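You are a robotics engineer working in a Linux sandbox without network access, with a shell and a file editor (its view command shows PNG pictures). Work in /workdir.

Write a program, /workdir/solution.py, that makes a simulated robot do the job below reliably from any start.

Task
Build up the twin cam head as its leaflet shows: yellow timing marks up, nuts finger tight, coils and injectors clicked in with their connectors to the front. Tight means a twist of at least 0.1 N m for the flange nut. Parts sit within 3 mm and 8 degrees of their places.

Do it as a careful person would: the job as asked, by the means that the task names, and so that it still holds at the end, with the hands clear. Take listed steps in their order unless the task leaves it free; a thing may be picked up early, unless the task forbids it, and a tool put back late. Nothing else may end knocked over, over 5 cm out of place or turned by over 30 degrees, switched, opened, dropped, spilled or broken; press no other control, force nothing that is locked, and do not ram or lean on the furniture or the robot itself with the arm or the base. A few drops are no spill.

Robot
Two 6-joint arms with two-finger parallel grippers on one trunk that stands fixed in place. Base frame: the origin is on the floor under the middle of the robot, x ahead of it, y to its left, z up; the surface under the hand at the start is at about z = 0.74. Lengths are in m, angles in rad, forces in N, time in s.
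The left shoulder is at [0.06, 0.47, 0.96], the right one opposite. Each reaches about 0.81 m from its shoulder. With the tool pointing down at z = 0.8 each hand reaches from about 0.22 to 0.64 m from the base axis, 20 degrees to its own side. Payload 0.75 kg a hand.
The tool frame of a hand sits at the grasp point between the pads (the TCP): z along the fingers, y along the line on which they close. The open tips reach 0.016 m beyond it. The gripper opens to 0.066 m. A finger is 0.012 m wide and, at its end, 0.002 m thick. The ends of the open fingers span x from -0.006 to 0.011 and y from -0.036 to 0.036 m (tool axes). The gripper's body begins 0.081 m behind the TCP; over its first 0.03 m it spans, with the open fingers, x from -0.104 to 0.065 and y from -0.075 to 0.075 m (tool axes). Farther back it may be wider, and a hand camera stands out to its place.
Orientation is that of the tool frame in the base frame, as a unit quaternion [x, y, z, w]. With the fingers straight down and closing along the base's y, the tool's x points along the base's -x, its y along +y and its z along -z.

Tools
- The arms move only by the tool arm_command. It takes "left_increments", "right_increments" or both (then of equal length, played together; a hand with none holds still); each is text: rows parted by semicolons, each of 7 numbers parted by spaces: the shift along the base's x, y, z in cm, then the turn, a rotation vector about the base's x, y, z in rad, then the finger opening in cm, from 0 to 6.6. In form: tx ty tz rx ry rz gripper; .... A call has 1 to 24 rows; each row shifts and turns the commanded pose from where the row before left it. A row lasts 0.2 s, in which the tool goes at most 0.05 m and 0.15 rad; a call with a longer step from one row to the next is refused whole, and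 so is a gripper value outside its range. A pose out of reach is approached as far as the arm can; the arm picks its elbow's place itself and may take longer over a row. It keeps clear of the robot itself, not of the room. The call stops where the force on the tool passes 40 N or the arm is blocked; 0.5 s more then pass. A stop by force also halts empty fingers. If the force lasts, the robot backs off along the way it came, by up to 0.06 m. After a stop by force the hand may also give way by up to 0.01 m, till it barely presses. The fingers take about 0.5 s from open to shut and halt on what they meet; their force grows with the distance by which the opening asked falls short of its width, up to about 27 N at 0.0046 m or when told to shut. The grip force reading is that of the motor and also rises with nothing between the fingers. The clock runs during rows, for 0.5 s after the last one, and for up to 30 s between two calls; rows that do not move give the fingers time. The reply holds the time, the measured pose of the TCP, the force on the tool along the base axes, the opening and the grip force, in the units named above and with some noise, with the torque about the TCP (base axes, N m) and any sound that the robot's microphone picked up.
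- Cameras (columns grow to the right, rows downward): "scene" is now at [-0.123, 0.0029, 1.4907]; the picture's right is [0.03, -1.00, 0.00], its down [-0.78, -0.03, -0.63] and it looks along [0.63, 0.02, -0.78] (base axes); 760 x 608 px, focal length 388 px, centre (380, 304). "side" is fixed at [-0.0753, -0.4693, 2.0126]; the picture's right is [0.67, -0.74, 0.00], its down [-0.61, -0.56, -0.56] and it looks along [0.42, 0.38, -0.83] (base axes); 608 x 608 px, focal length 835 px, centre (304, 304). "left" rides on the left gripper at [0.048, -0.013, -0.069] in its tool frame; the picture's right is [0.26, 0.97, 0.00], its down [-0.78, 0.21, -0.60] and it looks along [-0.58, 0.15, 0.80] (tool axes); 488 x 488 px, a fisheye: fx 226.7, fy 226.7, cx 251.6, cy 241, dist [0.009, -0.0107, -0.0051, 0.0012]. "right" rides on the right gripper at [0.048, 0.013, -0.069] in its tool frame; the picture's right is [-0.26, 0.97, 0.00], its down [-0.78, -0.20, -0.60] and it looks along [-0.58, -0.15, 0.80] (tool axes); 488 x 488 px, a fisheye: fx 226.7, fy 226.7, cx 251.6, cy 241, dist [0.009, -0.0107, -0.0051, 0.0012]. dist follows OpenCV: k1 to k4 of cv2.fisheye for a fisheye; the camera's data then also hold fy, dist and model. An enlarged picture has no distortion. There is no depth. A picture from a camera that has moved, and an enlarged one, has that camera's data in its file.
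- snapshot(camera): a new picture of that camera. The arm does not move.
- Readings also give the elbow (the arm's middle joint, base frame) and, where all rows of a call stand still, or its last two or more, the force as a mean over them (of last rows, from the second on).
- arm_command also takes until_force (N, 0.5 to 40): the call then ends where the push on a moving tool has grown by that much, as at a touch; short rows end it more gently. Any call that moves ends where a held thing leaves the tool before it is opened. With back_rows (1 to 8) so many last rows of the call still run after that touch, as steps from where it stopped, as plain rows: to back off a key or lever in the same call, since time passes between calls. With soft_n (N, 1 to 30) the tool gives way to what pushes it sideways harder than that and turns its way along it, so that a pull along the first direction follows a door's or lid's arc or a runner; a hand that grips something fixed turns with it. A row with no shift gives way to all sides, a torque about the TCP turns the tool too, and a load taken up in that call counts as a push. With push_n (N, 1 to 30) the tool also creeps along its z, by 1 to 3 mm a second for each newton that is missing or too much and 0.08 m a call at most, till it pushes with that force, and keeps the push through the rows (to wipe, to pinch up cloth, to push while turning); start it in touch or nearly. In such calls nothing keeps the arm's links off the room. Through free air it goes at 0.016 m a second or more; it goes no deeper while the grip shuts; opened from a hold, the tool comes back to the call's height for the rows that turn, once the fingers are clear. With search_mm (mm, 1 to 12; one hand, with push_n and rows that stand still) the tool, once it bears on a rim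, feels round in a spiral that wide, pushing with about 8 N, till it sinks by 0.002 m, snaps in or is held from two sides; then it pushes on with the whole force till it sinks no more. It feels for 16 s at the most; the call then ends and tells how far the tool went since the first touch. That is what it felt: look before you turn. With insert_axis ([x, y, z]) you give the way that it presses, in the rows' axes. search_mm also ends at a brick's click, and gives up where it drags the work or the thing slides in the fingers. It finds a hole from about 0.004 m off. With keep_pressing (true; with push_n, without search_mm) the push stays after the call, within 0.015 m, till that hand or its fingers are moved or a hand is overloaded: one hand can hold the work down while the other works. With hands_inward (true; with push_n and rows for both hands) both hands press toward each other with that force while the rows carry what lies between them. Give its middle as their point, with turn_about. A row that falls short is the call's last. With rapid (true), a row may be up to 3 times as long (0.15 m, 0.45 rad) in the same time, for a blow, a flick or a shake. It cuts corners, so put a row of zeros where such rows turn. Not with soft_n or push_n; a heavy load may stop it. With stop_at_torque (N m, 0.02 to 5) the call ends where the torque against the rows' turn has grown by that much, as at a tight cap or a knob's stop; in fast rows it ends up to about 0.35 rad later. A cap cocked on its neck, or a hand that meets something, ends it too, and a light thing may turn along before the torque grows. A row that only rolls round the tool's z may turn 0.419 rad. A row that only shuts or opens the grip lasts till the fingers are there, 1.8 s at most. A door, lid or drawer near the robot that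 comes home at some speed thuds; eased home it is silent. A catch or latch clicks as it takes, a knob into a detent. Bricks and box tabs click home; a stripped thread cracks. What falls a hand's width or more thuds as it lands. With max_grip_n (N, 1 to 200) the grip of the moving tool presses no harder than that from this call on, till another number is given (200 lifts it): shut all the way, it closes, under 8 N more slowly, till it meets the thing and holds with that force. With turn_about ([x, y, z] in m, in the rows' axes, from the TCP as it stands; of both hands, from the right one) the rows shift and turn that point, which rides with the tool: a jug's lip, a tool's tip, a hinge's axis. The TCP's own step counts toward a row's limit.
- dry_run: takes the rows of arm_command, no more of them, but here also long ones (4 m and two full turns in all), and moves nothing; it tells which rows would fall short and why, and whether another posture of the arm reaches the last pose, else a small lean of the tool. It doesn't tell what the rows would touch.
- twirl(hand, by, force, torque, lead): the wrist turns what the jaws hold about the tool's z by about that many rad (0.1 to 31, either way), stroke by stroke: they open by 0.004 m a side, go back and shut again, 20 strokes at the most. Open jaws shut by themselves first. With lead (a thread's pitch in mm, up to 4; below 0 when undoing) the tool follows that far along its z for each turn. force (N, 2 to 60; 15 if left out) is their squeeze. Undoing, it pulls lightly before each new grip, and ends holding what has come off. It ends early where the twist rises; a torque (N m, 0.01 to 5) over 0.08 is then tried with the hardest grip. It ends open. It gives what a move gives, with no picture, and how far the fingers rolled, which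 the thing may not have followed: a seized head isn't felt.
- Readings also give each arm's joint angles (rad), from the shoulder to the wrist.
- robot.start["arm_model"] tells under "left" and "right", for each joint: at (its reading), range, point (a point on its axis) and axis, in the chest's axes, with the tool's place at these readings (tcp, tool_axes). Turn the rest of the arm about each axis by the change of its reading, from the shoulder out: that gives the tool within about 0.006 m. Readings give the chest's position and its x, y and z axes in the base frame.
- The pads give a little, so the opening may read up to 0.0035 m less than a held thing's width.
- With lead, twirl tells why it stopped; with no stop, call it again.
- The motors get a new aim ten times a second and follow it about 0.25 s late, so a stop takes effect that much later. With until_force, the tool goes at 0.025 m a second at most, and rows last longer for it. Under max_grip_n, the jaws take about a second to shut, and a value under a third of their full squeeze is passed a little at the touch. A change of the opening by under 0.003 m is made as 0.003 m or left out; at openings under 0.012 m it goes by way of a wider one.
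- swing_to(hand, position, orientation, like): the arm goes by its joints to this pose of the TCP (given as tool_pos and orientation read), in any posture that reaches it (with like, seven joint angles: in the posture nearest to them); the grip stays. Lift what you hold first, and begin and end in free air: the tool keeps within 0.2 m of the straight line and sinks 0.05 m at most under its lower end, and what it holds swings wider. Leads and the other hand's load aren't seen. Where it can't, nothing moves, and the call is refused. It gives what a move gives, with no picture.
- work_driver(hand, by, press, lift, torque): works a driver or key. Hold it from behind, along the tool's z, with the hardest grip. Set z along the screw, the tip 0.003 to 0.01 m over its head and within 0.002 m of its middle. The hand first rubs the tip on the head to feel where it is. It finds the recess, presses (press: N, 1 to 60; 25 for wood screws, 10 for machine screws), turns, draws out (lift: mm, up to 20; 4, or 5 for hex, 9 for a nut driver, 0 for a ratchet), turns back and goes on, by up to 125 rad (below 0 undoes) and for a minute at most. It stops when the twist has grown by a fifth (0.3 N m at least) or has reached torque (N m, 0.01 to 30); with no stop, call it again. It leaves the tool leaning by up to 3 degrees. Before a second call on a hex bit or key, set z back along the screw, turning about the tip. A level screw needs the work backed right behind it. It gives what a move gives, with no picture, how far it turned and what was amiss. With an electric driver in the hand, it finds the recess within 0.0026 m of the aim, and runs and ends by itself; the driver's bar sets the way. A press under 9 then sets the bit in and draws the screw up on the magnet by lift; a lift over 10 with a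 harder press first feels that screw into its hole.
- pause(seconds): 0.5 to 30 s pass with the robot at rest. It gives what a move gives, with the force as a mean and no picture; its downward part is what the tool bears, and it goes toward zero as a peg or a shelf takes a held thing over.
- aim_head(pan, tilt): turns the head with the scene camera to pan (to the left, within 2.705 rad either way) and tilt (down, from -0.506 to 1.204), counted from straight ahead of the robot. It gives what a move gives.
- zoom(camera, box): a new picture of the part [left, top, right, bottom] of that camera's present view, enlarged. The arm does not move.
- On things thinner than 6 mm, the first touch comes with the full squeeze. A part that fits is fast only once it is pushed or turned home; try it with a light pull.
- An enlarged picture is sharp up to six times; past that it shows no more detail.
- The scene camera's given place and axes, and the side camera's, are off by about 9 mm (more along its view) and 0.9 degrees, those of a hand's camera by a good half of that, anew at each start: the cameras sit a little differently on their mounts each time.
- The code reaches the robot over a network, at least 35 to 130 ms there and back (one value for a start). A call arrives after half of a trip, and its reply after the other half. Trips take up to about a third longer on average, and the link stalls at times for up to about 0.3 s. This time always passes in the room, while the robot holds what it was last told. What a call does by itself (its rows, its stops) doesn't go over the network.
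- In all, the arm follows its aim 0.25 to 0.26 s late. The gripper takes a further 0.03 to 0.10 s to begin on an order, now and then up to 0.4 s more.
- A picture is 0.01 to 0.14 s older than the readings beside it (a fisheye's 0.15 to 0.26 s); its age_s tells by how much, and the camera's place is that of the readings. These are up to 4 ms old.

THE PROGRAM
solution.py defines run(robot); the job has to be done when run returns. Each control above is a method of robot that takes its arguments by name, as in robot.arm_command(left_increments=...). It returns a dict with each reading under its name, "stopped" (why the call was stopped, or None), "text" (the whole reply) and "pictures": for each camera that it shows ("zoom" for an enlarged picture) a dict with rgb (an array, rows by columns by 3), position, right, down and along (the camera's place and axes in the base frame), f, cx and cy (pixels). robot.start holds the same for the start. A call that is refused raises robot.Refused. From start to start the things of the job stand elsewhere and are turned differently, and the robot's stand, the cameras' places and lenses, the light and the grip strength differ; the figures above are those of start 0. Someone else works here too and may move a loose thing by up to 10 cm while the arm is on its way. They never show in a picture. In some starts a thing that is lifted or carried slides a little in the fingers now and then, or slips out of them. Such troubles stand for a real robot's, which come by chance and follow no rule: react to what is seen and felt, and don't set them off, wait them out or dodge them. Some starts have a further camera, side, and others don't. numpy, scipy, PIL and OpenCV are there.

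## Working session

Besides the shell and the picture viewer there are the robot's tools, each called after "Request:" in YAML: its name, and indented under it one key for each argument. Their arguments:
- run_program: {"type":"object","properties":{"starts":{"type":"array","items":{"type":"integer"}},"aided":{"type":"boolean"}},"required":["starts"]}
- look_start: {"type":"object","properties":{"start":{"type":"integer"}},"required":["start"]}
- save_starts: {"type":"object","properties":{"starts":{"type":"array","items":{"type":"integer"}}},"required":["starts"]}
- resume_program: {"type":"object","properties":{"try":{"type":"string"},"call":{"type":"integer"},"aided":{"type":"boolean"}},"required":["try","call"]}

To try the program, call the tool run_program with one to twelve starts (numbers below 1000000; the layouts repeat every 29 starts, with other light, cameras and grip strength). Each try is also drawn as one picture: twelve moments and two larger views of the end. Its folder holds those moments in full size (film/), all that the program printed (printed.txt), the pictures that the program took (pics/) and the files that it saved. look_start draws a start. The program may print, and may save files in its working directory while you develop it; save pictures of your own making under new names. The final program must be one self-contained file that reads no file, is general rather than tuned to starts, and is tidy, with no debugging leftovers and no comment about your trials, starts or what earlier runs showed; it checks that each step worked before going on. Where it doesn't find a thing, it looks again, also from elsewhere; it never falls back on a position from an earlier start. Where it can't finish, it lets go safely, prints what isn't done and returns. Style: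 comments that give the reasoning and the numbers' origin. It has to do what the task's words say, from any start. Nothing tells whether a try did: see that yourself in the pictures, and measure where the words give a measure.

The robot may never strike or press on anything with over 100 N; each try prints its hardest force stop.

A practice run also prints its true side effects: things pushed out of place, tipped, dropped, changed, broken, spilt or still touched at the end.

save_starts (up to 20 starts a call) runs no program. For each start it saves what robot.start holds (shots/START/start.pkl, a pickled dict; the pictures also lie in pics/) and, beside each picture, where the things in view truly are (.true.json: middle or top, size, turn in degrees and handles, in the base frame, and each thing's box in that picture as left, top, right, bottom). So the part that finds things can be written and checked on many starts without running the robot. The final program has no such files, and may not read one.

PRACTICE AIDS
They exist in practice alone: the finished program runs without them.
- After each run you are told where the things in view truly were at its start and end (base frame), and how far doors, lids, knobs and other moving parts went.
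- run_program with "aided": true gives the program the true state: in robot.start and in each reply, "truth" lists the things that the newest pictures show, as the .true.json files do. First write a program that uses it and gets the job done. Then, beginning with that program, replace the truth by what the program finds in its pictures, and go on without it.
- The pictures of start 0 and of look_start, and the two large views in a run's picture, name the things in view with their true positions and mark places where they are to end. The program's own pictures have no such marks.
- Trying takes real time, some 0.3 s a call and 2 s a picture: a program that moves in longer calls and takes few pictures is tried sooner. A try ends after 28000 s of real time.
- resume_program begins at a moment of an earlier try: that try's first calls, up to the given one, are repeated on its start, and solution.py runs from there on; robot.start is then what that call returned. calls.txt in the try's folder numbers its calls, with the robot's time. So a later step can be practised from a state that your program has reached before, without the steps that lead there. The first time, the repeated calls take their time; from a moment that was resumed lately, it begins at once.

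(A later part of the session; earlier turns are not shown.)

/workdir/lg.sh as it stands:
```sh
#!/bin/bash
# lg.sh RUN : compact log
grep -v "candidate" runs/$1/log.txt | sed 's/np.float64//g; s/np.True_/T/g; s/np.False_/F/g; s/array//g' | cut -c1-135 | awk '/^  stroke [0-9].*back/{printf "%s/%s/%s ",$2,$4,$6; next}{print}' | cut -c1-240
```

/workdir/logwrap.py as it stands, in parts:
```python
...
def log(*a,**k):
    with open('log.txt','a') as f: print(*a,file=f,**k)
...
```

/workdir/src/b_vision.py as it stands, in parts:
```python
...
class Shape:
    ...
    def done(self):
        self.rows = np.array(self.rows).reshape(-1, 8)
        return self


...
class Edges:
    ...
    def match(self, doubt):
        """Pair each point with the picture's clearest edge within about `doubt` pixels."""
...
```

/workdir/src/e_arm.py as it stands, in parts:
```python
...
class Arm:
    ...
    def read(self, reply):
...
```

Request:
run_program:
  starts: [1,2,5,6,7,8,9,10,11,12,13,14]
  aided: true

```text
start 1: the program ran to its end; ended at 739 s after 438 calls; force stops 0; side effects: none; picture: runs/046_start1/film.png
truly, at the start (base frame, m): bucket tappet middle [0.525, 0.325, 0.755], turned -90.0 degrees; bucket tappet middle [0.525, 0.377, 0.755], turned -90.0 degrees; bucket tappet middle [0.525, 0.429, 0.755], turned -90.0 degrees; bucket tappet middle [0.525, 0.481, 0.755], turned -90.0 degrees; bucket tappet middle [0.581, 0.325, 0.755], turned -90.0 degrees; bucket tappet middle [0.581, 0.377, 0.755], turned -90.0 degrees; bucket tappet middle [0.581, 0.429, 0.755], turned -90.0 degrees; bucket tappet middle [0.581, 0.481, 0.755], turned -90.0 degrees; blue banded camshaft middle [0.619, -0.18, 0.773], turned -90.0 degrees; red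 banded camshaft middle [0.683, -0.18, 0.773], turned -90.0 degrees; bearing bridge middle [0.557, -0.137, 0.749], turned 0.0 degrees; bearing bridge middle [0.431, -0.155, 0.749], turned -35.0 degrees; flange nut middle [0.543, -0.244, 0.746], turned -82.0 degrees; flange nut middle [0.621, -0.342, 0.746], turned -93.0 degrees; flange nut middle [0.541, -0.296, 0.746], turned -99.0 degrees; flange nut middle [0.37, -0.285, 0.746], turned -67.0 degrees
truly, at the end (base frame, m): bucket tappet middle [0.55, 0.063, 0.823], turned -90.0 degrees; bucket tappet middle [0.55, 0.099, 0.823], turned -166.0 degrees; bucket tappet middle [0.55, 0.151, 0.823], turned -119.0 degrees; bucket tappet middle [0.55, 0.187, 0.823], turned -164.0 degrees; bucket tappet middle [0.64, 0.063, 0.823], turned -74.0 degrees; bucket tappet middle [0.64, 0.099, 0.823], turned -179.0 degrees; bucket tappet middle [0.64, 0.151, 0.823], turned -74.0 degrees; bucket tappet middle [0.64, 0.187, 0.823], turned -122.0 degrees; blue banded camshaft middle [0.55, 0.13, 0.85], turned -90.0 degrees; red banded camshaft middle [0.64, 0.131, 0.85], turned -90.0 degrees; bearing bridge middle [0.46, -0.118, 0.749], turned -3.0 degrees; bearing bridge middle [0.595, 0.03, 0.859], turned -90.0 degrees; flange nut middle [0.543, -0.244, 0.746], turned -82.0 degrees; flange nut middle [0.621, -0.342, 0.746], turned -93.0 degrees; flange nut middle [0.541, -0.296, 0.746], turned -99.0 degrees; flange nut middle [0.37, -0.285, 0.746], turned -67.0 degrees
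trouble: fit_bridge 95 the bridge is not where it was call 429
trouble: fit_bridge 95 no hand can get at the bridge call 433
trouble: fit_bridge 95 no hand can get at the bridge call 435
trouble: fit_bridge 95 no hand can get at the bridge call 437
FAILED 11 the bridge could not be fitted
NOT DONE [11]

start 2: the program ran to its end; ended at 2616 s after 1457 calls; force stops 1, the hardest at 40 N; side effects: none; picture: runs/046_start2/film.png
truly, at the start (base frame, m): bucket tappet middle [0.525, 0.325, 0.755], turned -90.0 degrees; bucket tappet middle [0.525, 0.377, 0.755], turned -90.0 degrees; bucket tappet middle [0.525, 0.429, 0.755], turned -90.0 degrees; bucket tappet middle [0.525, 0.481, 0.755], turned -90.0 degrees; bucket tappet middle [0.581, 0.325, 0.755], turned -90.0 degrees; bucket tappet middle [0.581, 0.377, 0.755], turned -90.0 degrees; bucket tappet middle [0.581, 0.429, 0.755], turned -90.0 degrees; bucket tappet middle [0.581, 0.481, 0.755], turned -90.0 degrees; blue banded camshaft middle [0.619, -0.18, 0.773], turned -90.0 degrees; red banded camshaft middle [0.683, -0.18, 0.773], turned -90.0 degrees; bearing bridge middle [0.434, -0.126, 0.749], turned 26.0 degrees; bearing bridge middle [0.553, -0.13, 0.749], turned 7.0 degrees; flange nut middle [0.509, -0.202, 0.746], turned -104.0 degrees; flange nut middle [0.456, -0.238, 0.746], turned -116.0 degrees; flange nut middle [0.411, -0.247, 0.746], turned -116.0 degrees; flange nut middle [0.391, -0.3, 0.746], turned -60.0 degrees
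truly, at the end (base frame, m): bucket tappet middle [0.55, 0.063, 0.823], turned -90.0 degrees; bucket tappet middle [0.55, 0.099, 0.823], turned -164.0 degrees; bucket tappet middle [0.55, 0.151, 0.823], turned -119.0 degrees; bucket tappet middle [0.55, 0.187, 0.823], turned -167.0 degrees; bucket tappet middle [0.64, 0.063, 0.823], turned -73.0 degrees; bucket tappet middle [0.64, 0.099, 0.823], turned -106.0 degrees; bucket tappet middle [0.64, 0.151, 0.823], turned -75.0 degrees; bucket tappet middle [0.64, 0.187, 0.823], turned -104.0 degrees; blue banded camshaft middle [0.55, 0.13, 0.85], turned -90.0 degrees; red banded camshaft middle [0.64, 0.13, 0.85], turned -90.0 degrees; bearing bridge middle [0.595, 0.03, 0.859], turned 90.0 degrees; bearing bridge middle [0.595, 0.22, 0.859], turned -90.0 degrees; flange nut middle [0.525, 0.22, 0.875], turned -128.0 degrees; flange nut middle [0.665, 0.22, 0.875], turned -70.0 degrees; flange nut middle [0.525, 0.03, 0.875], turned -85.0 degrees; flange nut middle [0.665, 0.03, 0.875], turned -10.0 degrees
trouble: fit_tappet (45, -62) the tappet is not in its seat call 70
trouble: fit_tappet (-45, 62) the tappet is not in its seat call 310
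trouble: fit_tappet (-45, 62) no hand can get at the tappet call 313
trouble: fit_tappet (-45, 62) no hand can get at the tappet call 315
trouble: fit_tappet (-45, 62) no hand can get at the tappet call 317
FAILED 7 the tappet could not be fitted
trouble: fit_nut (70, -95) the nut is not where it was call 538
trouble: fit_nut (70, -95) the nut is not on its stud call 685
trouble: fit_nut (-70, -95) the nut is not on its stud call 837
trouble: fit_nut (70, 95) the nut is not on its stud call 1000
trouble: click_in (-100.5, 44, 63.0) the injector slipped out of the fingers call 1289
trouble: click_in (-100.5, 44, 63.0) the left arm was stopped on its way call 1291
trouble: click_in (-100.5, 44, 63.0) the injector is nowhere to be seen call 1298
trouble: click_in (-100.5, 44, 63.0) the injector is nowhere to be seen call 1304
FAILED 17 the injector could not be fitted
trouble: click_in (0, -44, 104.0) the fingers do not get to the coil call 1319
trouble: click_in (0, -44, 104.0) the coil did not click call 1361
NOT DONE [7, 17]

start 5: the program ran to its end; ended at 4523 s after 3007 calls; force stops 3, the hardest at 40 N; side effects: none; picture: runs/046_start5/film.png
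truly, at the start (base frame, m): bucket tappet middle [0.525, 0.325, 0.755], turned -90.0 degrees; bucket tappet middle [0.525, 0.377, 0.755], turned -90.0 degrees; bucket tappet middle [0.525, 0.429, 0.755], turned -90.0 degrees; bucket tappet middle [0.525, 0.481, 0.755], turned -90.0 degrees; bucket tappet middle [0.581, 0.325, 0.755], turned -90.0 degrees; bucket tappet middle [0.581, 0.377, 0.755], turned -90.0 degrees; bucket tappet middle [0.581, 0.429, 0.755], turned -90.0 degrees; bucket tappet middle [0.581, 0.481, 0.755], turned -90.0 degrees; blue banded camshaft middle [0.619, -0.18, 0.773], turned -90.0 degrees; red banded camshaft middle [0.683, -0.18, 0.773], turned -90.0 degrees; bearing bridge middle [0.45, -0.068, 0.749], turned 0.0 degrees; bearing bridge middle [0.516, -0.11, 0.749], turned -16.0 degrees; flange nut middle [0.553, -0.219, 0.746], turned -112.0 degrees; flange nut middle [0.507, -0.339, 0.746], turned -104.0 degrees; flange nut middle [0.41, -0.129, 0.746], turned -71.0 degrees; flange nut middle [0.501, -0.219, 0.746], turned -52.0 degrees
truly, at the end (base frame, m): bucket tappet middle [0.55, 0.063, 0.823], turned -91.0 degrees; bucket tappet middle [0.55, 0.099, 0.823], turned -165.0 degrees; bucket tappet middle [0.55, 0.151, 0.823], turned -121.0 degrees; bucket tappet middle [0.55, 0.187, 0.823], turned -166.0 degrees; bucket tappet middle [0.64, 0.063, 0.823], turned -71.0 degrees; bucket tappet middle [0.64, 0.099, 0.823], turned -175.0 degrees; bucket tappet middle [0.64, 0.151, 0.823], turned -73.0 degrees; bucket tappet middle [0.64, 0.187, 0.823], turned -133.0 degrees; blue banded camshaft middle [0.55, 0.13, 0.85], turned -90.0 degrees; red banded camshaft middle [0.64, 0.13, 0.85], turned -90.0 degrees; bearing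 bridge middle [0.596, 0.03, 0.859], turned -90.0 degrees; bearing bridge middle [0.595, 0.22, 0.859], turned -90.0 degrees; flange nut middle [0.525, 0.22, 0.875], turned -137.0 degrees; flange nut middle [0.665, 0.22, 0.875], turned -118.0 degrees; flange nut middle [0.665, 0.03, 0.875], turned -38.0 degrees; flange nut middle [0.525, 0.03, 0.875], turned -153.0 degrees
trouble: fit_tappet (-45, 26) the tappet is not in its seat call 245
trouble: fit_nut (-70, -95) the nut does not get tight call 1265
trouble: fit_nut (-70, -95) the nut does not get tight call 1815
trouble: fit_nut (-70, 95) the nut does not get tight call 2620
trouble: click_in (0, -44, 104.0) the coil did not click call 2849
trouble: click_in (0, -44, 104.0) the coil did not click call 2903
trouble: click_in (0, -44, 104.0) the coil did not click call 2946
trouble: click_in (0, -44, 104.0) the coil slipped out of the fingers call 2960
FAILED 18 the coil could not be fitted
NOT DONE [18]

start 6: the program ran to its end; ended at 667 s after 424 calls; force stops 0; side effects: none; picture: runs/046_start6/film.png
truly, at the start (base frame, m): bucket tappet middle [0.525, 0.325, 0.755], turned -90.0 degrees; bucket tappet middle [0.525, 0.377, 0.755], turned -90.0 degrees; bucket tappet middle [0.525, 0.429, 0.755], turned -90.0 degrees; bucket tappet middle [0.525, 0.481, 0.755], turned -90.0 degrees; bucket tappet middle [0.581, 0.325, 0.755], turned -90.0 degrees; bucket tappet middle [0.581, 0.377, 0.755], turned -90.0 degrees; bucket tappet middle [0.581, 0.429, 0.755], turned -90.0 degrees; bucket tappet middle [0.581, 0.481, 0.755], turned -90.0 degrees; blue banded camshaft middle [0.619, -0.18, 0.773], turned -90.0 degrees; red banded camshaft middle [0.683, -0.18, 0.773], turned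 -90.0 degrees; bearing bridge middle [0.452, -0.143, 0.749], turned -11.0 degrees; bearing bridge middle [0.552, -0.128, 0.749], turned -3.0 degrees; flange nut middle [0.552, -0.242, 0.746], turned -109.0 degrees; flange nut middle [0.508, -0.203, 0.746], turned -100.0 degrees; flange nut middle [0.41, -0.251, 0.746], turned -121.0 degrees; flange nut middle [0.559, -0.325, 0.746], turned -81.0 degrees
truly, at the end (base frame, m): bucket tappet middle [0.55, 0.063, 0.823], turned -90.0 degrees; bucket tappet middle [0.55, 0.099, 0.823], turned -27.0 degrees; bucket tappet middle [0.55, 0.151, 0.823], turned -119.0 degrees; bucket tappet middle [0.55, 0.187, 0.823], turned -176.0 degrees; bucket tappet middle [0.64, 0.063, 0.823], turned -75.0 degrees; bucket tappet middle [0.64, 0.099, 0.823], turned -178.0 degrees; bucket tappet middle [0.64, 0.151, 0.823], turned -71.0 degrees; bucket tappet middle [0.64, 0.187, 0.823], turned -125.0 degrees; blue banded camshaft middle [0.55, 0.131, 0.85], turned -90.0 degrees; red banded camshaft middle [0.696, -0.18, 0.78], turned -82.0 degrees; bearing bridge middle [0.452, -0.143, 0.749], turned -11.0 degrees; bearing bridge middle [0.552, -0.128, 0.749], turned -3.0 degrees; flange nut middle [0.552, -0.242, 0.746], turned -109.0 degrees; flange nut middle [0.508, -0.203, 0.746], turned -100.0 degrees; flange nut middle [0.41, -0.251, 0.746], turned -121.0 degrees; flange nut middle [0.559, -0.325, 0.746], turned -81.0 degrees
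trouble: fit_tappet (45, 62) the tappet slipped out of the fingers call 144
trouble: fit_tappet (-45, -26) the tappet slipped out of the fingers call 227
trouble: fit_tappet (-45, -26) the tappet slipped out of the fingers call 241
trouble: fit_tappet (-45, 62) the tappet slipped out of the fingers call 309
trouble: fit_camshaft 1 the camshaft slipped out of the fingers call 404
trouble: fit_camshaft 1 the camshaft is nowhere to be seen call 411
trouble: fit_camshaft 1 the camshaft is nowhere to be seen call 417
trouble: fit_camshaft 1 the camshaft is nowhere to be seen call 423
FAILED 9 the camshaft could not be fitted
NOT DONE [9]

start 7: the program ran to its end; ended at 4212 s after 2571 calls; force stops 3, the hardest at 40 N; side effects: none; picture: runs/046_start7/film.png
truly, at the start (base frame, m): bucket tappet middle [0.525, 0.325, 0.755], turned -90.0 degrees; bucket tappet middle [0.525, 0.377, 0.755], turned -90.0 degrees; bucket tappet middle [0.525, 0.429, 0.755], turned -90.0 degrees; bucket tappet middle [0.525, 0.481, 0.755], turned -90.0 degrees; bucket tappet middle [0.581, 0.325, 0.755], turned -90.0 degrees; bucket tappet middle [0.581, 0.377, 0.755], turned -90.0 degrees; bucket tappet middle [0.581, 0.429, 0.755], turned -90.0 degrees; bucket tappet middle [0.581, 0.481, 0.755], turned -90.0 degrees; blue banded camshaft middle [0.619, -0.18, 0.773], turned -90.0 degrees; red banded camshaft middle [0.683, -0.18, 0.773], turned -90.0 degrees; bearing bridge middle [0.436, -0.138, 0.749], turned 5.0 degrees; bearing bridge middle [0.496, -0.115, 0.749], turned -11.0 degrees; flange nut middle [0.559, -0.261, 0.746], turned -110.0 degrees; flange nut middle [0.557, -0.314, 0.746], turned -115.0 degrees; flange nut middle [0.463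, -0.278, 0.746], turned -112.0 degrees; flange nut middle [0.407, -0.303, 0.746], turned -55.0 degrees
truly, at the end (base frame, m): bucket tappet middle [0.55, 0.063, 0.823], turned -91.0 degrees; bucket tappet middle [0.55, 0.099, 0.823], turned -166.0 degrees; bucket tappet middle [0.55, 0.151, 0.823], turned -121.0 degrees; bucket tappet middle [0.55, 0.187, 0.823], turned 180.0 degrees; bucket tappet middle [0.64, 0.063, 0.823], turned -75.0 degrees; bucket tappet middle [0.64, 0.099, 0.823], turned -105.0 degrees; bucket tappet middle [0.64, 0.151, 0.823], turned -149.0 degrees; bucket tappet middle [0.64, 0.187, 0.823], turned -106.0 degrees; blue banded camshaft middle [0.55, 0.13, 0.85], turned -90.0 degrees; red banded camshaft middle [0.64, 0.13, 0.85], turned -90.0 degrees; bearing bridge middle [0.595, 0.03, 0.859], turned -90.0 degrees; bearing bridge middle [0.595, 0.22, 0.859], turned -90.0 degrees; flange nut middle [0.525, 0.22, 0.875], turned -139.0 degrees; flange nut middle [0.665, 0.22, 0.875], turned -59.0 degrees; flange nut middle [0.525, 0.03, 0.875], turned -95.0 degrees; flange nut middle [0.665, 0.03, 0.875], turned -13.0 degrees
trouble: fit_nut (-70, -95) the nut does not get tight call 1263
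trouble: fit_nut (-70, 95) the nut does not get tight call 2076
trouble: click_in (0, -44, 104.0) the coil did not click call 2414
trouble: click_in (0, -44, 104.0) the coil did not click call 2461
trouble: click_in (0, -44, 104.0) the coil did not click call 2508
trouble: click_in (0, -44, 104.0) the coil slipped out of the fingers call 2525
FAILED 18 the coil could not be fitted
NOT DONE [18]

start 8: the program ran to its end; ended at 731 s after 428 calls; force stops 0; side effects: none; picture: runs/046_start8/film.png
truly, at the start (base frame, m): bucket tappet middle [0.525, 0.325, 0.755], turned -90.0 degrees; bucket tappet middle [0.525, 0.377, 0.755], turned -90.0 degrees; bucket tappet middle [0.525, 0.429, 0.755], turned -90.0 degrees; bucket tappet middle [0.525, 0.481, 0.755], turned -90.0 degrees; bucket tappet middle [0.581, 0.325, 0.755], turned -90.0 degrees; bucket tappet middle [0.581, 0.377, 0.755], turned -90.0 degrees; bucket tappet middle [0.581, 0.429, 0.755], turned -90.0 degrees; bucket tappet middle [0.581, 0.481, 0.755], turned -90.0 degrees; blue banded camshaft middle [0.619, -0.18, 0.773], turned -90.0 degrees; red banded camshaft middle [0.683, -0.18, 0.773], turned -90.0 degrees; bearing bridge middle [0.555, -0.102, 0.749], turned 5.0 degrees; bearing bridge middle [0.445, -0.106, 0.749], turned -34.0 degrees; flange nut middle [0.489, -0.212, 0.746], turned -97.0 degrees; flange nut middle [0.561, -0.292, 0.746], turned -107.0 degrees; flange nut middle [0.408, -0.205, 0.746], turned -89.0 degrees; flange nut middle [0.494, -0.292, 0.746], turned -63.0 degrees
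truly, at the end (base frame, m): bucket tappet middle [0.55, 0.063, 0.823], turned -168.0 degrees; bucket tappet middle [0.55, 0.099, 0.823], turned -104.0 degrees; bucket tappet middle [0.55, 0.151, 0.823], turned -119.0 degrees; bucket tappet middle [0.55, 0.187, 0.823], turned -165.0 degrees; bucket tappet middle [0.64, 0.063, 0.823], turned -74.0 degrees; bucket tappet middle [0.64, 0.099, 0.823], turned -105.0 degrees; bucket tappet middle [0.64, 0.151, 0.823], turned -150.0 degrees; bucket tappet middle [0.64, 0.187, 0.823], turned -120.0 degrees; blue banded camshaft middle [0.55, 0.13, 0.85], turned -90.0 degrees; red banded camshaft middle [0.371, 0.003, 0.761], turned -92.0 degrees; bearing bridge middle [0.555, -0.102, 0.749], turned 5.0 degrees; bearing bridge middle [0.445, -0.106, 0.749], turned -33.0 degrees; flange nut middle [0.489, -0.212, 0.746], turned -97.0 degrees; flange nut middle [0.561, -0.292, 0.746], turned -107.0 degrees; flange nut middle [0.408, -0.205, 0.746], turned -89.0 degrees; flange nut middle [0.494, -0.292, 0.746], turned -63.0 degrees
trouble: fit_camshaft 1 the camshaft does not go in call 405
trouble: fit_camshaft 1 the camshaft slipped out of the fingers call 414
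trouble: fit_camshaft 1 the camshaft is nowhere to be seen call 421
trouble: fit_camshaft 1 the camshaft is nowhere to be seen call 427
FAILED 9 the camshaft could not be fitted
NOT DONE [9]

start 9: the program ran to its end; ended at 2733 s after 1612 calls; force stops 1, the hardest at 40 N; side effects: none; picture: runs/046_start9/film.png
truly, at the start (base frame, m): bucket tappet middle [0.525, 0.325, 0.755], turned -90.0 degrees; bucket tappet middle [0.525, 0.377, 0.755], turned -90.0 degrees; bucket tappet middle [0.525, 0.429, 0.755], turned -90.0 degrees; bucket tappet middle [0.525, 0.481, 0.755], turned -90.0 degrees; bucket tappet middle [0.581, 0.325, 0.755], turned -90.0 degrees; bucket tappet middle [0.581, 0.377, 0.755], turned -90.0 degrees; bucket tappet middle [0.581, 0.429, 0.755], turned -90.0 degrees; bucket tappet middle [0.581, 0.481, 0.755], turned -90.0 degrees; blue banded camshaft middle [0.619, -0.18, 0.773], turned -90.0 degrees; red banded camshaft middle [0.683, -0.18, 0.773], turned -90.0 degrees; bearing bridge middle [0.431, -0.138, 0.749], turned 8.0 degrees; bearing bridge middle [0.549, -0.109, 0.749], turned -4.0 degrees; flange nut middle [0.444, -0.254, 0.746], turned -87.0 degrees; flange nut middle [0.492, -0.218, 0.746], turned -100.0 degrees; flange nut middle [0.545, -0.265, 0.746], turned -77.0 degrees; flange nut middle [0.538, -0.338, 0.746], turned -63.0 degrees
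truly, at the end (base frame, m): bucket tappet middle [0.55, 0.063, 0.823], turned -91.0 degrees; bucket tappet middle [0.55, 0.099, 0.823], turned -164.0 degrees; bucket tappet middle [0.55, 0.151, 0.823], turned -120.0 degrees; bucket tappet middle [0.55, 0.187, 0.823], turned -165.0 degrees; bucket tappet middle [0.64, 0.063, 0.823], turned -74.0 degrees; bucket tappet middle [0.64, 0.099, 0.823], turned -104.0 degrees; bucket tappet middle [0.64, 0.151, 0.823], turned -151.0 degrees; bucket tappet middle [0.64, 0.187, 0.823], turned -105.0 degrees; blue banded camshaft middle [0.55, 0.13, 0.85], turned -90.0 degrees; red banded camshaft middle [0.64, 0.131, 0.85], turned -90.0 degrees; bearing bridge middle [0.595, 0.03, 0.859], turned -90.0 degrees; bearing bridge middle [0.595, 0.221, 0.859], turned -90.0 degrees; flange nut middle [0.665, 0.03, 0.875], turned 104.0 degrees; flange nut middle [0.525, 0.03, 0.875], turned -82.0 degrees; flange nut middle [0.525, 0.22, 0.875], turned -79.0 degrees; flange nut middle [0.665, 0.22, 0.875], turned -1.0 degrees
trouble: click_in (0, -44, 104.0) the coil did not click call 1552
trouble: click_in (0, -44, 104.0) the coil is nowhere to be seen call 1559
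trouble: click_in (0, -44, 104.0) the coil is nowhere to be seen call 1565
trouble: click_in (0, -44, 104.0) the coil is nowhere to be seen call 1571
FAILED 18 the coil could not be fitted
NOT DONE [18]

start 10: the program ran to its end; ended at 5086 s after 3109 calls; force stops 4, the hardest at 40 N; side effects: none; picture: runs/046_start10/film.png
truly, at the start (base frame, m): bucket tappet middle [0.525, 0.325, 0.755], turned -90.0 degrees; bucket tappet middle [0.525, 0.377, 0.755], turned -90.0 degrees; bucket tappet middle [0.525, 0.429, 0.755], turned -90.0 degrees; bucket tappet middle [0.525, 0.481, 0.755], turned -90.0 degrees; bucket tappet middle [0.581, 0.325, 0.755], turned -90.0 degrees; bucket tappet middle [0.581, 0.377, 0.755], turned -90.0 degrees; bucket tappet middle [0.581, 0.429, 0.755], turned -90.0 degrees; bucket tappet middle [0.581, 0.481, 0.755], turned -90.0 degrees; blue banded camshaft middle [0.619, -0.18, 0.773], turned -90.0 degrees; red banded camshaft middle [0.683, -0.18, 0.773], turned -90.0 degrees; bearing bridge middle [0.473, -0.126, 0.749], turned -1.0 degrees; bearing bridge middle [0.531, -0.121, 0.749], turned -3.0 degrees; flange nut middle [0.546, -0.26, 0.746], turned -106.0 degrees; flange nut middle [0.614, -0.337, 0.746], turned -107.0 degrees; flange nut middle [0.4, -0.183, 0.746], turned -73.0 degrees; flange nut middle [0.429, -0.265, 0.746], turned -59.0 degrees
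truly, at the end (base frame, m): bucket tappet middle [0.55, 0.063, 0.823], turned -89.0 degrees; bucket tappet middle [0.55, 0.099, 0.823], turned -179.0 degrees; bucket tappet middle [0.55, 0.151, 0.823], turned -119.0 degrees; bucket tappet middle [0.55, 0.187, 0.823], turned -179.0 degrees; bucket tappet middle [0.64, 0.063, 0.823], turned -75.0 degrees; bucket tappet middle [0.64, 0.099, 0.823], turned -106.0 degrees; bucket tappet middle [0.64, 0.151, 0.823], turned -148.0 degrees; bucket tappet middle [0.64, 0.187, 0.823], turned -105.0 degrees; blue banded camshaft middle [0.55, 0.13, 0.85], turned -90.0 degrees; red banded camshaft middle [0.64, 0.13, 0.85], turned -90.0 degrees; bearing bridge middle [0.595, 0.03, 0.859], turned -90.0 degrees; bearing bridge middle [0.595, 0.22, 0.859], turned -90.0 degrees; flange nut middle [0.665, 0.22, 0.875], turned -58.0 degrees; flange nut middle [0.525, 0.22, 0.875], turned -77.0 degrees; flange nut middle [0.665, 0.03, 0.875], turned -10.0 degrees; flange nut middle [0.525, 0.03, 0.875], turned -31.0 degrees
trouble: fit_camshaft -1 the fingers do not get to the camshaft call 286
trouble: fit_nut (-70, -95) the nut does not get tight call 1238
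trouble: fit_nut (-70, -95) the nut does not get tight call 1787
trouble: fit_nut (-70, 95) the nut is not on its stud call 2188
trouble: click_in (0, -44, 104.0) the coil did not click call 2861
trouble: click_in (0, -44, 104.0) the coil did not click call 2942
trouble: click_in (0, -44, 104.0) the coil did not click call 3019
trouble: click_in (0, -44, 104.0) the coil did not click call 3067
FAILED 18 the coil could not be fitted
NOT DONE [18]

start 11: the program ran to its end; ended at 3635 s after 2204 calls; force stops 1, the hardest at 48 N; side effects: none; picture: runs/046_start11/film.png
truly, at the start (base frame, m): bucket tappet middle [0.525, 0.325, 0.755], turned -90.0 degrees; bucket tappet middle [0.525, 0.377, 0.755], turned -90.0 degrees; bucket tappet middle [0.525, 0.429, 0.755], turned -90.0 degrees; bucket tappet middle [0.525, 0.481, 0.755], turned -90.0 degrees; bucket tappet middle [0.58, 0.324, 0.755], turned -83.0 degrees; bucket tappet middle [0.581, 0.377, 0.755], turned -90.0 degrees; bucket tappet middle [0.581, 0.429, 0.755], turned -90.0 degrees; bucket tappet middle [0.581, 0.481, 0.755], turned -90.0 degrees; blue banded camshaft middle [0.619, -0.18, 0.773], turned -90.0 degrees; red banded camshaft middle [0.683, -0.18, 0.773], turned -90.0 degrees; bearing bridge middle [0.557, -0.113, 0.749], turned 3.0 degrees; bearing bridge middle [0.413, -0.006, 0.749], turned 3.0 degrees; flange nut middle [0.451, -0.16, 0.746], turned -102.0 degrees; flange nut middle [0.47, -0.309, 0.746], turned -67.0 degrees; flange nut middle [0.509, -0.229, 0.746], turned -66.0 degrees; flange nut middle [0.525, -0.309, 0.746], turned -121.0 degrees
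truly, at the end (base frame, m): bucket tappet middle [0.55, 0.063, 0.823], turned -89.0 degrees; bucket tappet middle [0.55, 0.099, 0.823], turned -166.0 degrees; bucket tappet middle [0.55, 0.151, 0.823], turned -120.0 degrees; bucket tappet middle [0.55, 0.187, 0.823], turned -168.0 degrees; bucket tappet middle [0.64, 0.063, 0.823], turned -69.0 degrees; bucket tappet middle [0.64, 0.099, 0.823], turned -179.0 degrees; bucket tappet middle [0.64, 0.151, 0.823], turned -72.0 degrees; bucket tappet middle [0.64, 0.187, 0.823], turned -136.0 degrees; blue banded camshaft middle [0.55, 0.13, 0.85], turned -90.0 degrees; red banded camshaft middle [0.64, 0.131, 0.85], turned -90.0 degrees; bearing bridge middle [0.596, 0.22, 0.859], turned -90.0 degrees; bearing bridge middle [0.596, 0.03, 0.859], turned 90.0 degrees; flange nut middle [0.665, 0.03, 0.875], turned -91.0 degrees; flange nut middle [0.525, 0.03, 0.875], turned -154.0 degrees; flange nut middle [0.665, 0.22, 0.875], turned -119.0 degrees; flange nut middle [0.525, 0.22, 0.875], turned -139.0 degrees
trouble: fit_nut (-70, -95) the nut is not on its stud call 827
trouble: fit_nut (-70, -95) the nut does not get tight call 1367
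ALL DONE []

start 12: the program ran to its end; ended at 4616 s after 2974 calls; force stops 1, the hardest at 40 N; side effects: none; picture: runs/046_start12/film.png
truly, at the start (base frame, m): bucket tappet middle [0.525, 0.325, 0.755], turned -90.0 degrees; bucket tappet middle [0.525, 0.377, 0.755], turned -90.0 degrees; bucket tappet middle [0.525, 0.429, 0.755], turned -90.0 degrees; bucket tappet middle [0.525, 0.481, 0.755], turned -90.0 degrees; bucket tappet middle [0.581, 0.325, 0.755], turned -90.0 degrees; bucket tappet middle [0.581, 0.377, 0.755], turned -90.0 degrees; bucket tappet middle [0.581, 0.429, 0.755], turned -90.0 degrees; bucket tappet middle [0.581, 0.481, 0.755], turned -90.0 degrees; blue banded camshaft middle [0.619, -0.18, 0.773], turned -90.0 degrees; red banded camshaft middle [0.683, -0.18, 0.773], turned -90.0 degrees; bearing bridge middle [0.425, -0.091, 0.749], turned -20.0 degrees; bearing bridge middle [0.503, -0.091, 0.749], turned 12.0 degrees; flange nut middle [0.446, -0.215, 0.746], turned -101.0 degrees; flange nut middle [0.509, -0.339, 0.746], turned -91.0 degrees; flange nut middle [0.546, -0.233, 0.746], turned -93.0 degrees; flange nut middle [0.472, -0.282, 0.746], turned -96.0 degrees
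truly, at the end (base frame, m): bucket tappet middle [0.55, 0.063, 0.823], turned -89.0 degrees; bucket tappet middle [0.55, 0.099, 0.823], turned -165.0 degrees; bucket tappet middle [0.55, 0.151, 0.823], turned -119.0 degrees; bucket tappet middle [0.55, 0.187, 0.823], turned -166.0 degrees; bucket tappet middle [0.64, 0.063, 0.823], turned -75.0 degrees; bucket tappet middle [0.64, 0.099, 0.823], turned -177.0 degrees; bucket tappet middle [0.64, 0.151, 0.823], turned -151.0 degrees; bucket tappet middle [0.64, 0.187, 0.823], turned -119.0 degrees; blue banded camshaft middle [0.55, 0.13, 0.85], turned -90.0 degrees; red banded camshaft middle [0.64, 0.129, 0.85], turned -90.0 degrees; bearing bridge middle [0.595, 0.03, 0.859], turned -90.0 degrees; bearing bridge middle [0.595, 0.22, 0.859], turned -90.0 degrees; flange nut middle [0.665, 0.03, 0.875], turned 169.0 degrees; flange nut middle [0.665, 0.22, 0.875], turned 4.0 degrees; flange nut middle [0.525, 0.22, 0.875], turned -79.0 degrees; flange nut middle [0.525, 0.03, 0.875], turned -155.0 degrees
trouble: fit_nut (70, -95) the nut is not where it was call 525
trouble: fit_nut (-70, -95) the nut does not get tight call 1205
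trouble: fit_nut (-70, -95) the nut does not get tight call 1759
trouble: fit_nut (-70, -95) the nut is not on its stud call 1772
trouble: fit_nut (-70, 95) the nut does not get tight call 2610
ALL DONE []

start 13: the program ran to its end; ended at 5068 s after 3130 calls; force stops 1, the hardest at 40 N; side effects: none; picture: runs/046_start13/film.png
truly, at the start (base frame, m): bucket tappet middle [0.525, 0.325, 0.755], turned -90.0 degrees; bucket tappet middle [0.525, 0.377, 0.755], turned -90.0 degrees; bucket tappet middle [0.525, 0.429, 0.755], turned -90.0 degrees; bucket tappet middle [0.525, 0.481, 0.755], turned -90.0 degrees; bucket tappet middle [0.581, 0.325, 0.755], turned -90.0 degrees; bucket tappet middle [0.581, 0.377, 0.755], turned -90.0 degrees; bucket tappet middle [0.581, 0.429, 0.755], turned -90.0 degrees; bucket tappet middle [0.581, 0.481, 0.755], turned -90.0 degrees; blue banded camshaft middle [0.619, -0.18, 0.773], turned -90.0 degrees; red banded camshaft middle [0.683, -0.18, 0.773], turned -90.0 degrees; bearing bridge middle [0.552, -0.147, 0.749], turned -6.0 degrees; bearing bridge middle [0.457, -0.151, 0.749], turned -27.0 degrees; flange nut middle [0.544, -0.257, 0.746], turned -103.0 degrees; flange nut middle [0.557, -0.294, 0.746], turned -97.0 degrees; flange nut middle [0.47, -0.274, 0.746], turned -99.0 degrees; flange nut middle [0.509, -0.294, 0.746], turned -98.0 degrees
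truly, at the end (base frame, m): bucket tappet middle [0.55, 0.063, 0.823], turned -88.0 degrees; bucket tappet middle [0.55, 0.099, 0.823], turned -165.0 degrees; bucket tappet middle [0.55, 0.151, 0.823], turned -120.0 degrees; bucket tappet middle [0.55, 0.187, 0.823], turned -178.0 degrees; bucket tappet middle [0.64, 0.063, 0.823], turned -75.0 degrees; bucket tappet middle [0.64, 0.099, 0.823], turned -179.0 degrees; bucket tappet middle [0.64, 0.151, 0.823], turned -73.0 degrees; bucket tappet middle [0.64, 0.187, 0.823], turned -120.0 degrees; blue banded camshaft middle [0.55, 0.131, 0.85], turned -90.0 degrees; red banded camshaft middle [0.64, 0.13, 0.85], turned -90.0 degrees; bearing bridge middle [0.595, 0.22, 0.859], turned -90.0 degrees; bearing bridge middle [0.595, 0.03, 0.859], turned -90.0 degrees; flange nut middle [0.665, 0.22, 0.875], turned -179.0 degrees; flange nut middle [0.525, 0.22, 0.875], turned -80.0 degrees; flange nut middle [0.665, 0.03, 0.875], turned -72.0 degrees; flange nut middle [0.525, 0.03, 0.875], turned -154.0 degrees
trouble: fit_bridge -95 the bridge is not where it was call 381
trouble: fit_nut (-70, -95) the nut does not get tight call 1227
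trouble: fit_nut (-70, -95) the nut does not get tight call 1793
trouble: fit_nut (-70, -95) the nut is not on its stud call 1806
trouble: fit_nut (-70, -95) the nut is not on its stud call 1811
FAILED 13 the nut could not be fitted
trouble: fit_nut (-70, 95) the nut does not get tight call 2521
trouble: fit_nut (-70, 95) the nut is not on its stud call 2534
NOT DONE [13]

start 14: the program ran to its end; ended at 2772 s after 1693 calls; force stops 1, the hardest at 44 N; side effects: none; picture: runs/046_start14/film.png
truly, at the start (base frame, m): bucket tappet middle [0.525, 0.325, 0.755], turned -90.0 degrees; bucket tappet middle [0.525, 0.377, 0.755], turned -90.0 degrees; bucket tappet middle [0.525, 0.429, 0.755], turned -90.0 degrees; bucket tappet middle [0.525, 0.481, 0.755], turned -90.0 degrees; bucket tappet middle [0.581, 0.325, 0.755], turned -90.0 degrees; bucket tappet middle [0.581, 0.377, 0.755], turned -90.0 degrees; bucket tappet middle [0.581, 0.429, 0.755], turned -90.0 degrees; bucket tappet middle [0.581, 0.481, 0.755], turned -90.0 degrees; blue banded camshaft middle [0.619, -0.18, 0.773], turned -90.0 degrees; red banded camshaft middle [0.683, -0.18, 0.773], turned -90.0 degrees; bearing bridge middle [0.559, -0.142, 0.749], turned 0.0 degrees; bearing bridge middle [0.457, -0.108, 0.749], turned 17.0 degrees; flange nut middle [0.435, -0.214, 0.746], turned -124.0 degrees; flange nut middle [0.543, -0.339, 0.746], turned -113.0 degrees; flange nut middle [0.521, -0.195, 0.746], turned -88.0 degrees; flange nut middle [0.442, -0.267, 0.746], turned -94.0 degrees
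truly, at the end (base frame, m): bucket tappet middle [0.55, 0.063, 0.823], turned -92.0 degrees; bucket tappet middle [0.55, 0.099, 0.823], turned -165.0 degrees; bucket tappet middle [0.55, 0.151, 0.823], turned -121.0 degrees; bucket tappet middle [0.55, 0.187, 0.823], turned -165.0 degrees; bucket tappet middle [0.64, 0.063, 0.823], turned -74.0 degrees; bucket tappet middle [0.64, 0.099, 0.823], turned -179.0 degrees; bucket tappet middle [0.64, 0.151, 0.823], turned -74.0 degrees; bucket tappet middle [0.64, 0.187, 0.823], turned -135.0 degrees; blue banded camshaft middle [0.55, 0.129, 0.85], turned -90.0 degrees; red banded camshaft middle [0.64, 0.13, 0.85], turned -90.0 degrees; bearing bridge middle [0.596, 0.22, 0.859], turned -90.0 degrees; bearing bridge middle [0.595, 0.03, 0.859], turned 90.0 degrees; flange nut middle [0.665, 0.03, 0.875], turned -85.0 degrees; flange nut middle [0.525, 0.22, 0.875], turned -126.0 degrees; flange nut middle [0.665, 0.22, 0.875], turned 12.0 degrees; flange nut middle [0.533, 0.048, 0.831], turned 1.0 degrees
trouble: fit_camshaft 1 the fingers do not get to the camshaft call 380
trouble: fit_nut (70, -95) the nut does not get tight call 1018
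trouble: fit_nut (-70, -95) the nut is not on its stud call 1145
trouble: fit_nut (-70, -95) the nut is not on its stud call 1150
trouble: fit_nut (-70, -95) the nut is nowhere to be seen call 1157
trouble: fit_nut (-70, -95) the nut is nowhere to be seen call 1163
FAILED 13 the nut could not be fitted
trouble: fit_nut (70, 95) the nut is not on its stud call 1316
trouble: fit_nut (70, 95) the nut is not on its stud call 1321
trouble: fit_nut (70, 95) the nut slipped out of the fingers call 1343
trouble: fit_nut (70, 95) the nut is nowhere to be seen call 1350
FAILED 14 the nut could not be fitted
trouble: fit_nut (-70, 95) the nut is not on its stud call 1496
NOT DONE [13, 14]
```

```bash
cd /workdir
./lg.sh 046_start5 | awk '/fit_nut \(-70, -95\) attempt 0/{p=1} p' | grep -v "look nut" | sed -n '10,44p' | cut -c1-150
```

```text
   lower [ 1.39  0.63  0.2   0.29 -0.4  -0.7 ] 0.1
   lower [ 1.99  1.37 -0.4   0.55 -0.52 -0.72] 5.2
  [v076]  spot nut 0.81 [-1.09 -0.14 -0.01 -0.   -0.   -1.86]
 grasp nut left merit 0.75 tool [ 0.53  0.   -0.85] [4.54 0.   6.62]
 grasp nut left merit 0.75 tool [ 0.53  0.   -0.85] [4.54 0.   6.62]
  at [-0.73  0.97 -0.41 -0.66 -0.38  0.79]
  grip 12.2 [-0.72  1.12 -0.46 -0.48 -0.32  0.87] 29.1
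  lifted [-1.1   2.71 22.11 -0.41 -0.41  1.04] [ 2.7 -8.1 -4.9] t 1276.0 call 747
  go miss [ 2.52 -1.85  4.87 -0.69 -0.97 -0.24]
  go miss [-1.15  1.53 -2.84  0.17  0.05 -0.12]
   poised [0.15 0.1  2.82]
   down [ 0.77 -0.42 -1.02] 1.9
  ENTER True [ 0.77 -0.42 -1.02  0.25  0.27  0.  ] call 758
  ON? [ 0.24 -0.38  7.59  0.1   0.43  0.12]
   height 6.23 seen 6.53 yaw -95 [] (([-0., -0., 13.]), 0, 174.0)
   height 4.60 seen 4.90 yaw -97 [] (([-0., -0., 11.]), 0, 53.0)
   height 3.41 seen 3.71 yaw -96 [] (([-0., -0., 10.]), 0, 53.0)
   height 2.10 seen 2.40 yaw -97 [] (([-0., -0.,  9.]), 0, 52.0)
   height 0.44 seen 0.74 yaw -66 [] (([-0., -0.,  7.]), 0, 24.0)
   height 0.26 seen 0.56 yaw -65 [False] (([-0., -0.,  7.]), 0, -35.0)
   height 0.06 seen 0.36 yaw -53 [] (([-0., -0.,  7.]), 0, -83.0)
   height 0.00 seen 0.28 yaw -39 [] (([-0., -0.,  7.]), 0, -130.0)
   height 0.00 seen 0.22 yaw -49 [] (([-0., -0.,  7.]), 0, -140.0)
   height 0.00 seen 0.20 yaw -56 [] (([-0., -0.,  7.]), 0, -146.0)
   height 0.00 seen 0.18 yaw -56 [False] (([-0., -0.,  7.]), 0, -146.0)
   height 0.00 seen 0.21 yaw -56 [False, False] (([-0., -0.,  7.]), 0, -146.0)
   height 0.00 seen 0.22 yaw -56 [False, False, False] (([-0., -0.,  7.]), 0, -146.0)
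   height 0.00 seen 0.23 yaw -56 [False, False, False, False] (([-0., -0.,  7.]), 0, -147.0)
   height 0.00 seen 0.21 yaw -56 [False, False, False, False, False] (([-0., -0.,  7.]), 0, -146.0)
   height 0.00 seen 0.21 yaw -56 [False, False, False, False, False, False] (([-0., -0.,  7.]), 0, -147.0)
   height 0.00 seen 0.21 yaw -56 [False, False, False, False, False, False, False] (([-0., -0.,  7.]), 0, -147.0)
   height 0.00 seen 0.17 yaw -56 [False, False, False, False, False, False, False, False] (([-0., -0.,  7.]), 0, -147.0)
   height 0.00 seen 0.22 yaw -56 [False, False, False, False, False, False, False, False, False] (([-0., -0.,  7.]), 0, -147.0)
   height 0.00 seen 0.18 yaw -56 [False, False, False, False, False, False, False, False, False, False] (([-0., -0.,  7.]), 0, -147.0)
   height 0.00 seen 0.22 yaw -56 [False, False, False, False, False, False, False, False, False, False, False] (([-0., -0.,  7.]), 0, -
```

```bash
cd /workdir && cat > nutend.py <<'E'
import sys,re,glob
for run in sys.argv[1:]:
    txt=open(f'runs/{run}/log.txt').read()
    for blk in txt.split('===== ')[1:]:
        if not blk.startswith('fit_nut'): continue
        out=[]
        for l in blk.split('\n'):
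            m=re.match(r'  stroke (\d+) w ([\d.]+) h ([\d.]+)',l)
            if m: out.append([m[1],m[2],float(m[3]),''])
            m=re.search(r'yaw (-?\d+) .*\]\), \d+, (-?\d+)',l)
            if m and out: out[-1][3]=m[2]
        out=[o for o in out if o[2]<0.75][:12]
        if 'attempt 0' in blk[:40]: print(run[4:],blk[8:18],' '.join('%s/%s/%s'%(o[0],o[1],o[3]) for o in out),'TIGHT' if 'TIGHT' in blk else '')
E
python3 nutend.py 046_start{5,7,9,10,12,14}
```

```text
start5 (70, -95)  45/12.2/ 45/12.2/ 31/13.5/-28 45/12.5/-34 31/13.9/-37 45/13.2/-38 TIGHT
start5 (-70, -95) 45/12.2/24 45/12.2/-35 31/12.2/-83 45/13.9/-130 31/12.2/-140 45/12.9/-146 31/12.5/-146 45/12.9/-146 31/12.5/-146 45/12.9/-147 31/12.5/-146 45/12.9/-147 
start5 (70, 95) a 45/12.2/166 45/12.2/ 45/12.2/ 31/12.2/0 45/14.2/-46 31/12.2/-62 45/13.9/-108 31/12.2/-117 45/13.5/-118 31/12.2/-118 TIGHT
start5 (-70, 95)  45/12.2/ 45/12.2/ 45/12.2/ 45/12.9/-131 31/12.5/-131 45/12.9/-131 31/12.5/-131 45/12.9/-131 31/12.5/-131 45/12.9/-131 31/12.5/-131 45/12.9/-132 
start7 (70, -95)  45/12.3/ 45/12.3/ 45/13.3/-13 31/12.3/-13 45/13.3/-13 TIGHT
start7 (-70, -95) 46/12.3/ 45/12.3/ 31/12.3/-22 45/14.0/-69 31/12.3/-80 45/12.9/-87 31/12.3/-87 45/12.9/-87 31/12.3/-87 45/12.9/-87 31/12.3/-87 45/12.9/-87 
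start7 (70, 95) a 105/12.3/ 45/12.3/ 45/12.3/46 31/12.3/1 45/14.0/-44 31/12.6/-57 45/13.6/-59 31/12.3/-60 TIGHT
start7 (-70, 95)  45/12.3/ 45/12.3/ 45/12.3/-80 45/13.3/-124 31/12.3/-126 45/12.6/-133 31/12.6/-133 45/12.6/-133 31/12.6/-133 45/12.6/-134 31/12.6/-134 45/12.6/-134 
start9 (70, -95)  32/12.1/166 45/14.1/121 31/12.1/104 TIGHT
start9 (-70, -95) 45/12.1/ 46/12.1/ 31/12.1/-20 45/14.1/-67 31/12.3/-79 45/13.2/-82 31/12.1/-82 TIGHT
start9 (70, 95) a 105/12.1/ 45/12.1/ 45/12.1/105 31/12.1/60 45/13.9/14 31/12.1/3 45/13.2/-1 31/12.1/-1 TIGHT
start9 (-70, 95)  105/12.1/130 45/12.1/ 45/12.1/40 31/13.2/6 45/12.1/-20 31/12.1/-65 45/12.8/-74 31/12.5/-74 45/12.5/-74 31/12.5/-74 45/12.5/-75 31/12.8/-75 TIGHT
start10 (70, -95)  45/12.3/ 45/12.3/ 45/13.7/-10 31/12.3/-11 45/13.7/-11 TIGHT
start10 (-70, -95) 45/12.3/ 45/12.3/ 31/12.3/39 45/14.0/-7 31/12.3/-20 45/12.9/-26 31/12.6/-26 45/12.9/-26 31/12.6/-26 45/12.9/-26 31/12.6/-26 45/12.9/-26 
start10 (70, 95) a 45/12.3/ 45/12.3/ 31/12.3/61 45/14.0/15 31/12.3/-1 45/14.0/-46 31/12.6/-58 45/13.7/-58 31/12.6/-58 TIGHT
start10 (-70, 95)  105/12.3/ 45/12.3/ 31/12.3/-6 45/14.0/ 
start12 (70, -95)   
start12 (-70, -95) 45/12.2/ 45/12.2/ 45/12.2/ 45/12.7/-147 31/12.5/-147 45/12.7/-147 31/12.5/-147 45/12.7/-148 31/12.5/-148 45/12.7/-148 31/12.5/-148 45/12.5/-148 
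start12 (70, 95) a 105/12.2/ 45/12.2/ 45/12.2/105 32/12.2/60 45/13.8/14 31/12.5/5 45/13.5/4 31/12.2/3 TIGHT
start12 (-70, 95)  105/12.2/ 45/12.2/ 45/12.2/40 31/12.2/-6 45/14.0/-51 31/12.2/-65 45/12.7/-73 31/12.5/-73 45/12.7/-73 31/12.5/-73 45/12.5/-73 31/12.5/-73 
start14 (70, -95)  45/12.2/ 45/12.2/ 45/12.9/-80 31/12.2/-80 45/12.9/-80 31/12.6/-80 45/12.9/-80 31/12.6/-80 45/12.9/-80 31/12.6/-80 45/12.9/-80 31/12.6/-80 
start14 (-70, -95)  
start14 (70, 95) a 45/12.2/106 31/12.2/61 45/13.9/ 
start14 (-70, 95)  31/12.2/56 45/13.9/10 31/12.2/-4 45/13.9/-51 31/12.2/-66 45/13.9/ 
```

```bash
cd /workdir && for s in 2 10 11 12 14; do echo start $s; ./lg.sh 046_start$s | grep -B2 "TROUBLE the nut is not" | grep -v '^--' | sed 's/hand \[.*//' | cut -c1-200 | tail -n 12; done 2>&1 | cut -c1-190 | head -70
```

```text
start 2
 grasp nut left merit 0.51 tool [ 0.81  0.   -0.59] [4.28 0.   7.74]
  [v064]  look nut marks None part 0.00 0.04 [-1.94 -1.77 -0.06  0.   -0.   -0.14] 
TROUBLE the nut is not where it was ('v065', ([333.,  -7., 747.]), [(([384., -79., 746.]), 0, -62.0), (([ 411., -247.,  746.]), 0, -116
   height 0.00 seen -0.21 yaw -38 [] (([-0.,  0.,  7.]), 0, -9.0)
45/13.8/0.0   [v077]  look nut marks 0.58 part 0.34 0.44 [-0.6   0.44  0.13  0.02 -0.02 -2.85] 
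TROUBLE the nut is not on its stud ('v078', ([665.,  30., 875.]), [(([665.,  30., 875.]), 0, -9.0), (([ 509., -202.,  746.]), 0, -104.0
   height 0.34 seen 0.64 yaw -50 [] (([0., 0., 7.]), 0, 39.0)
45/14.0/0.1   [v097]  look nut marks 0.66 part 0.30 0.35 [-0.57  0.44 -0.56 -0.06 -0.06  1.66] 
TROUBLE the nut is not on its stud ('v098', ([525.,  30., 875.]), [(([525.,  30., 875.]), 0, -6.0), (([665.,  30., 875.]), 0, -10.0)])
   height 0.30 seen 0.60 yaw -28 [] (([ 0., -0.,  7.]), 0, 1.0)
45/14.3/0.1   [v119]  look nut marks 0.6 part 0.33 0.36 [-0.64  0.42 -0.34 -0.05 -0.06 -2.04] 
TROUBLE the nut is not on its stud ('v120', ([665., 220., 875.]), [(([665., 220., 875.]), 0, -44.0), (([665.,  30., 875.]), 0, -10.0)])
start 10
   height 0.24 seen 0.54 yaw -35 [] (([-0.,  0.,  7.]), 0, -6.0)
45/14.0/0.0   [v298]  look nut marks 0.76 part 0.28 0.36 [-0.    0.15 -0.29 -0.01  0.04 -8.83] 
TROUBLE the nut is not on its stud ('v299', ([525., 220., 875.]), [(([525., 220., 875.]), 0, -51.0), (([665., 220., 875.]), 0, -58.0)])
start 11
   height 0.56 seen 0.86 yaw -54 [] (([0., 0., 7.]), 0, 37.0)
45/13.8/0.4   [v082]  look nut marks 0.69 part 0.26 0.34 [-0.42  0.05 -0.45 -0.   -0.03 11.45] 
TROUBLE the nut is not on its stud ('v083', ([525.,  30., 875.]), [(([525.,  30., 875.]), 0, -9.0), (([665.,  30., 875.]), 0, -92.0)])
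start 12
 grasp nut left merit 0.71 tool [ 0.81  0.   -0.59] [4.28 0.   7.74]
  [v056]  look nut marks 0.83 part 0.00 0.00 [ 0.01  0.02  0.   -0.    0.    0.  ] 
TROUBLE the nut is not where it was ('v057', ([340.,  -8., 747.]), [(([357.,  76., 746.]), 0, -115.0), (([ 472., -282.,  746.]), 0, -96
  [v246]  look nut marks 0.68 part 0.86 0.77 [-0.26 -0.03  0.22 -0.06 -0.02  0.3 ] 
105/13.8/0.0   [v247]  look nut marks 0.68 part 0.31 0.38 [-0.56 -0.05 -0.45 -0.02 -0.02  1.43] 
TROUBLE the nut is not on its stud ('v248', ([525.,  30., 875.]), [(([525.,  30., 875.]), 0, -154.0), (([665.,  30., 875.]), 0, 169.0)]
start 14
 strokes ((0.9454999999999999), 34) 105.0
  [v139]  look nut marks 0.62 part 0.26 0.25 [ 0.1  -0.11 -7.96  0.02  0.01 23.51] 
TROUBLE the nut is not on its stud ('v140', ([525.,  30., 881.]), [(([533.,  48., 831.]), 0, 1.0), (([665.,  30., 875.]), 0, -85.0)])
   height 0.56 seen 0.86 yaw -29 [] (([0., 0., 7.]), 0, 61.0)
45/13.9/0.3   [v163]  look nut marks 0.62 part 0.33 0.36 [-0.22 -0.12 -0.41  0.03 -0.01 16.3 ] 
TROUBLE the nut is not on its stud ('v164', ([665., 220., 875.]), [(([665., 220., 875.]), 0, 16.0), (([665.,  30., 875.]), 0, -85.0)])
 strokes ((0.9414999999999999), 42) 105.0
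  [v165]  look nut marks 0.71 part 0.44 0.44 [-0.1   0.3   0.2  -0.02  0.01 -6.52] 
TROUBLE the nut is not on its stud ('v166', ([665., 220., 875.]), [(([665., 220., 875.]), 0, 16.0), (([665.,  30., 875.]), 0, -85.0)])
   height 0.06 seen 0.36 yaw -36 [] (([0., 0., 7.]), 0, -66.0)
45/13.9/0.0   [v191]  look nut marks 0.66 part 0.25 0.29 [-0.17  0.28  0.14  0.    0.04  6.01] 
TROUBLE the nut is not on its stud ('v192', ([525., 220., 875.]), [(([525., 220., 875.]), 0, -111.0), (([665., 220., 875.]), 0, 12.0)])
```

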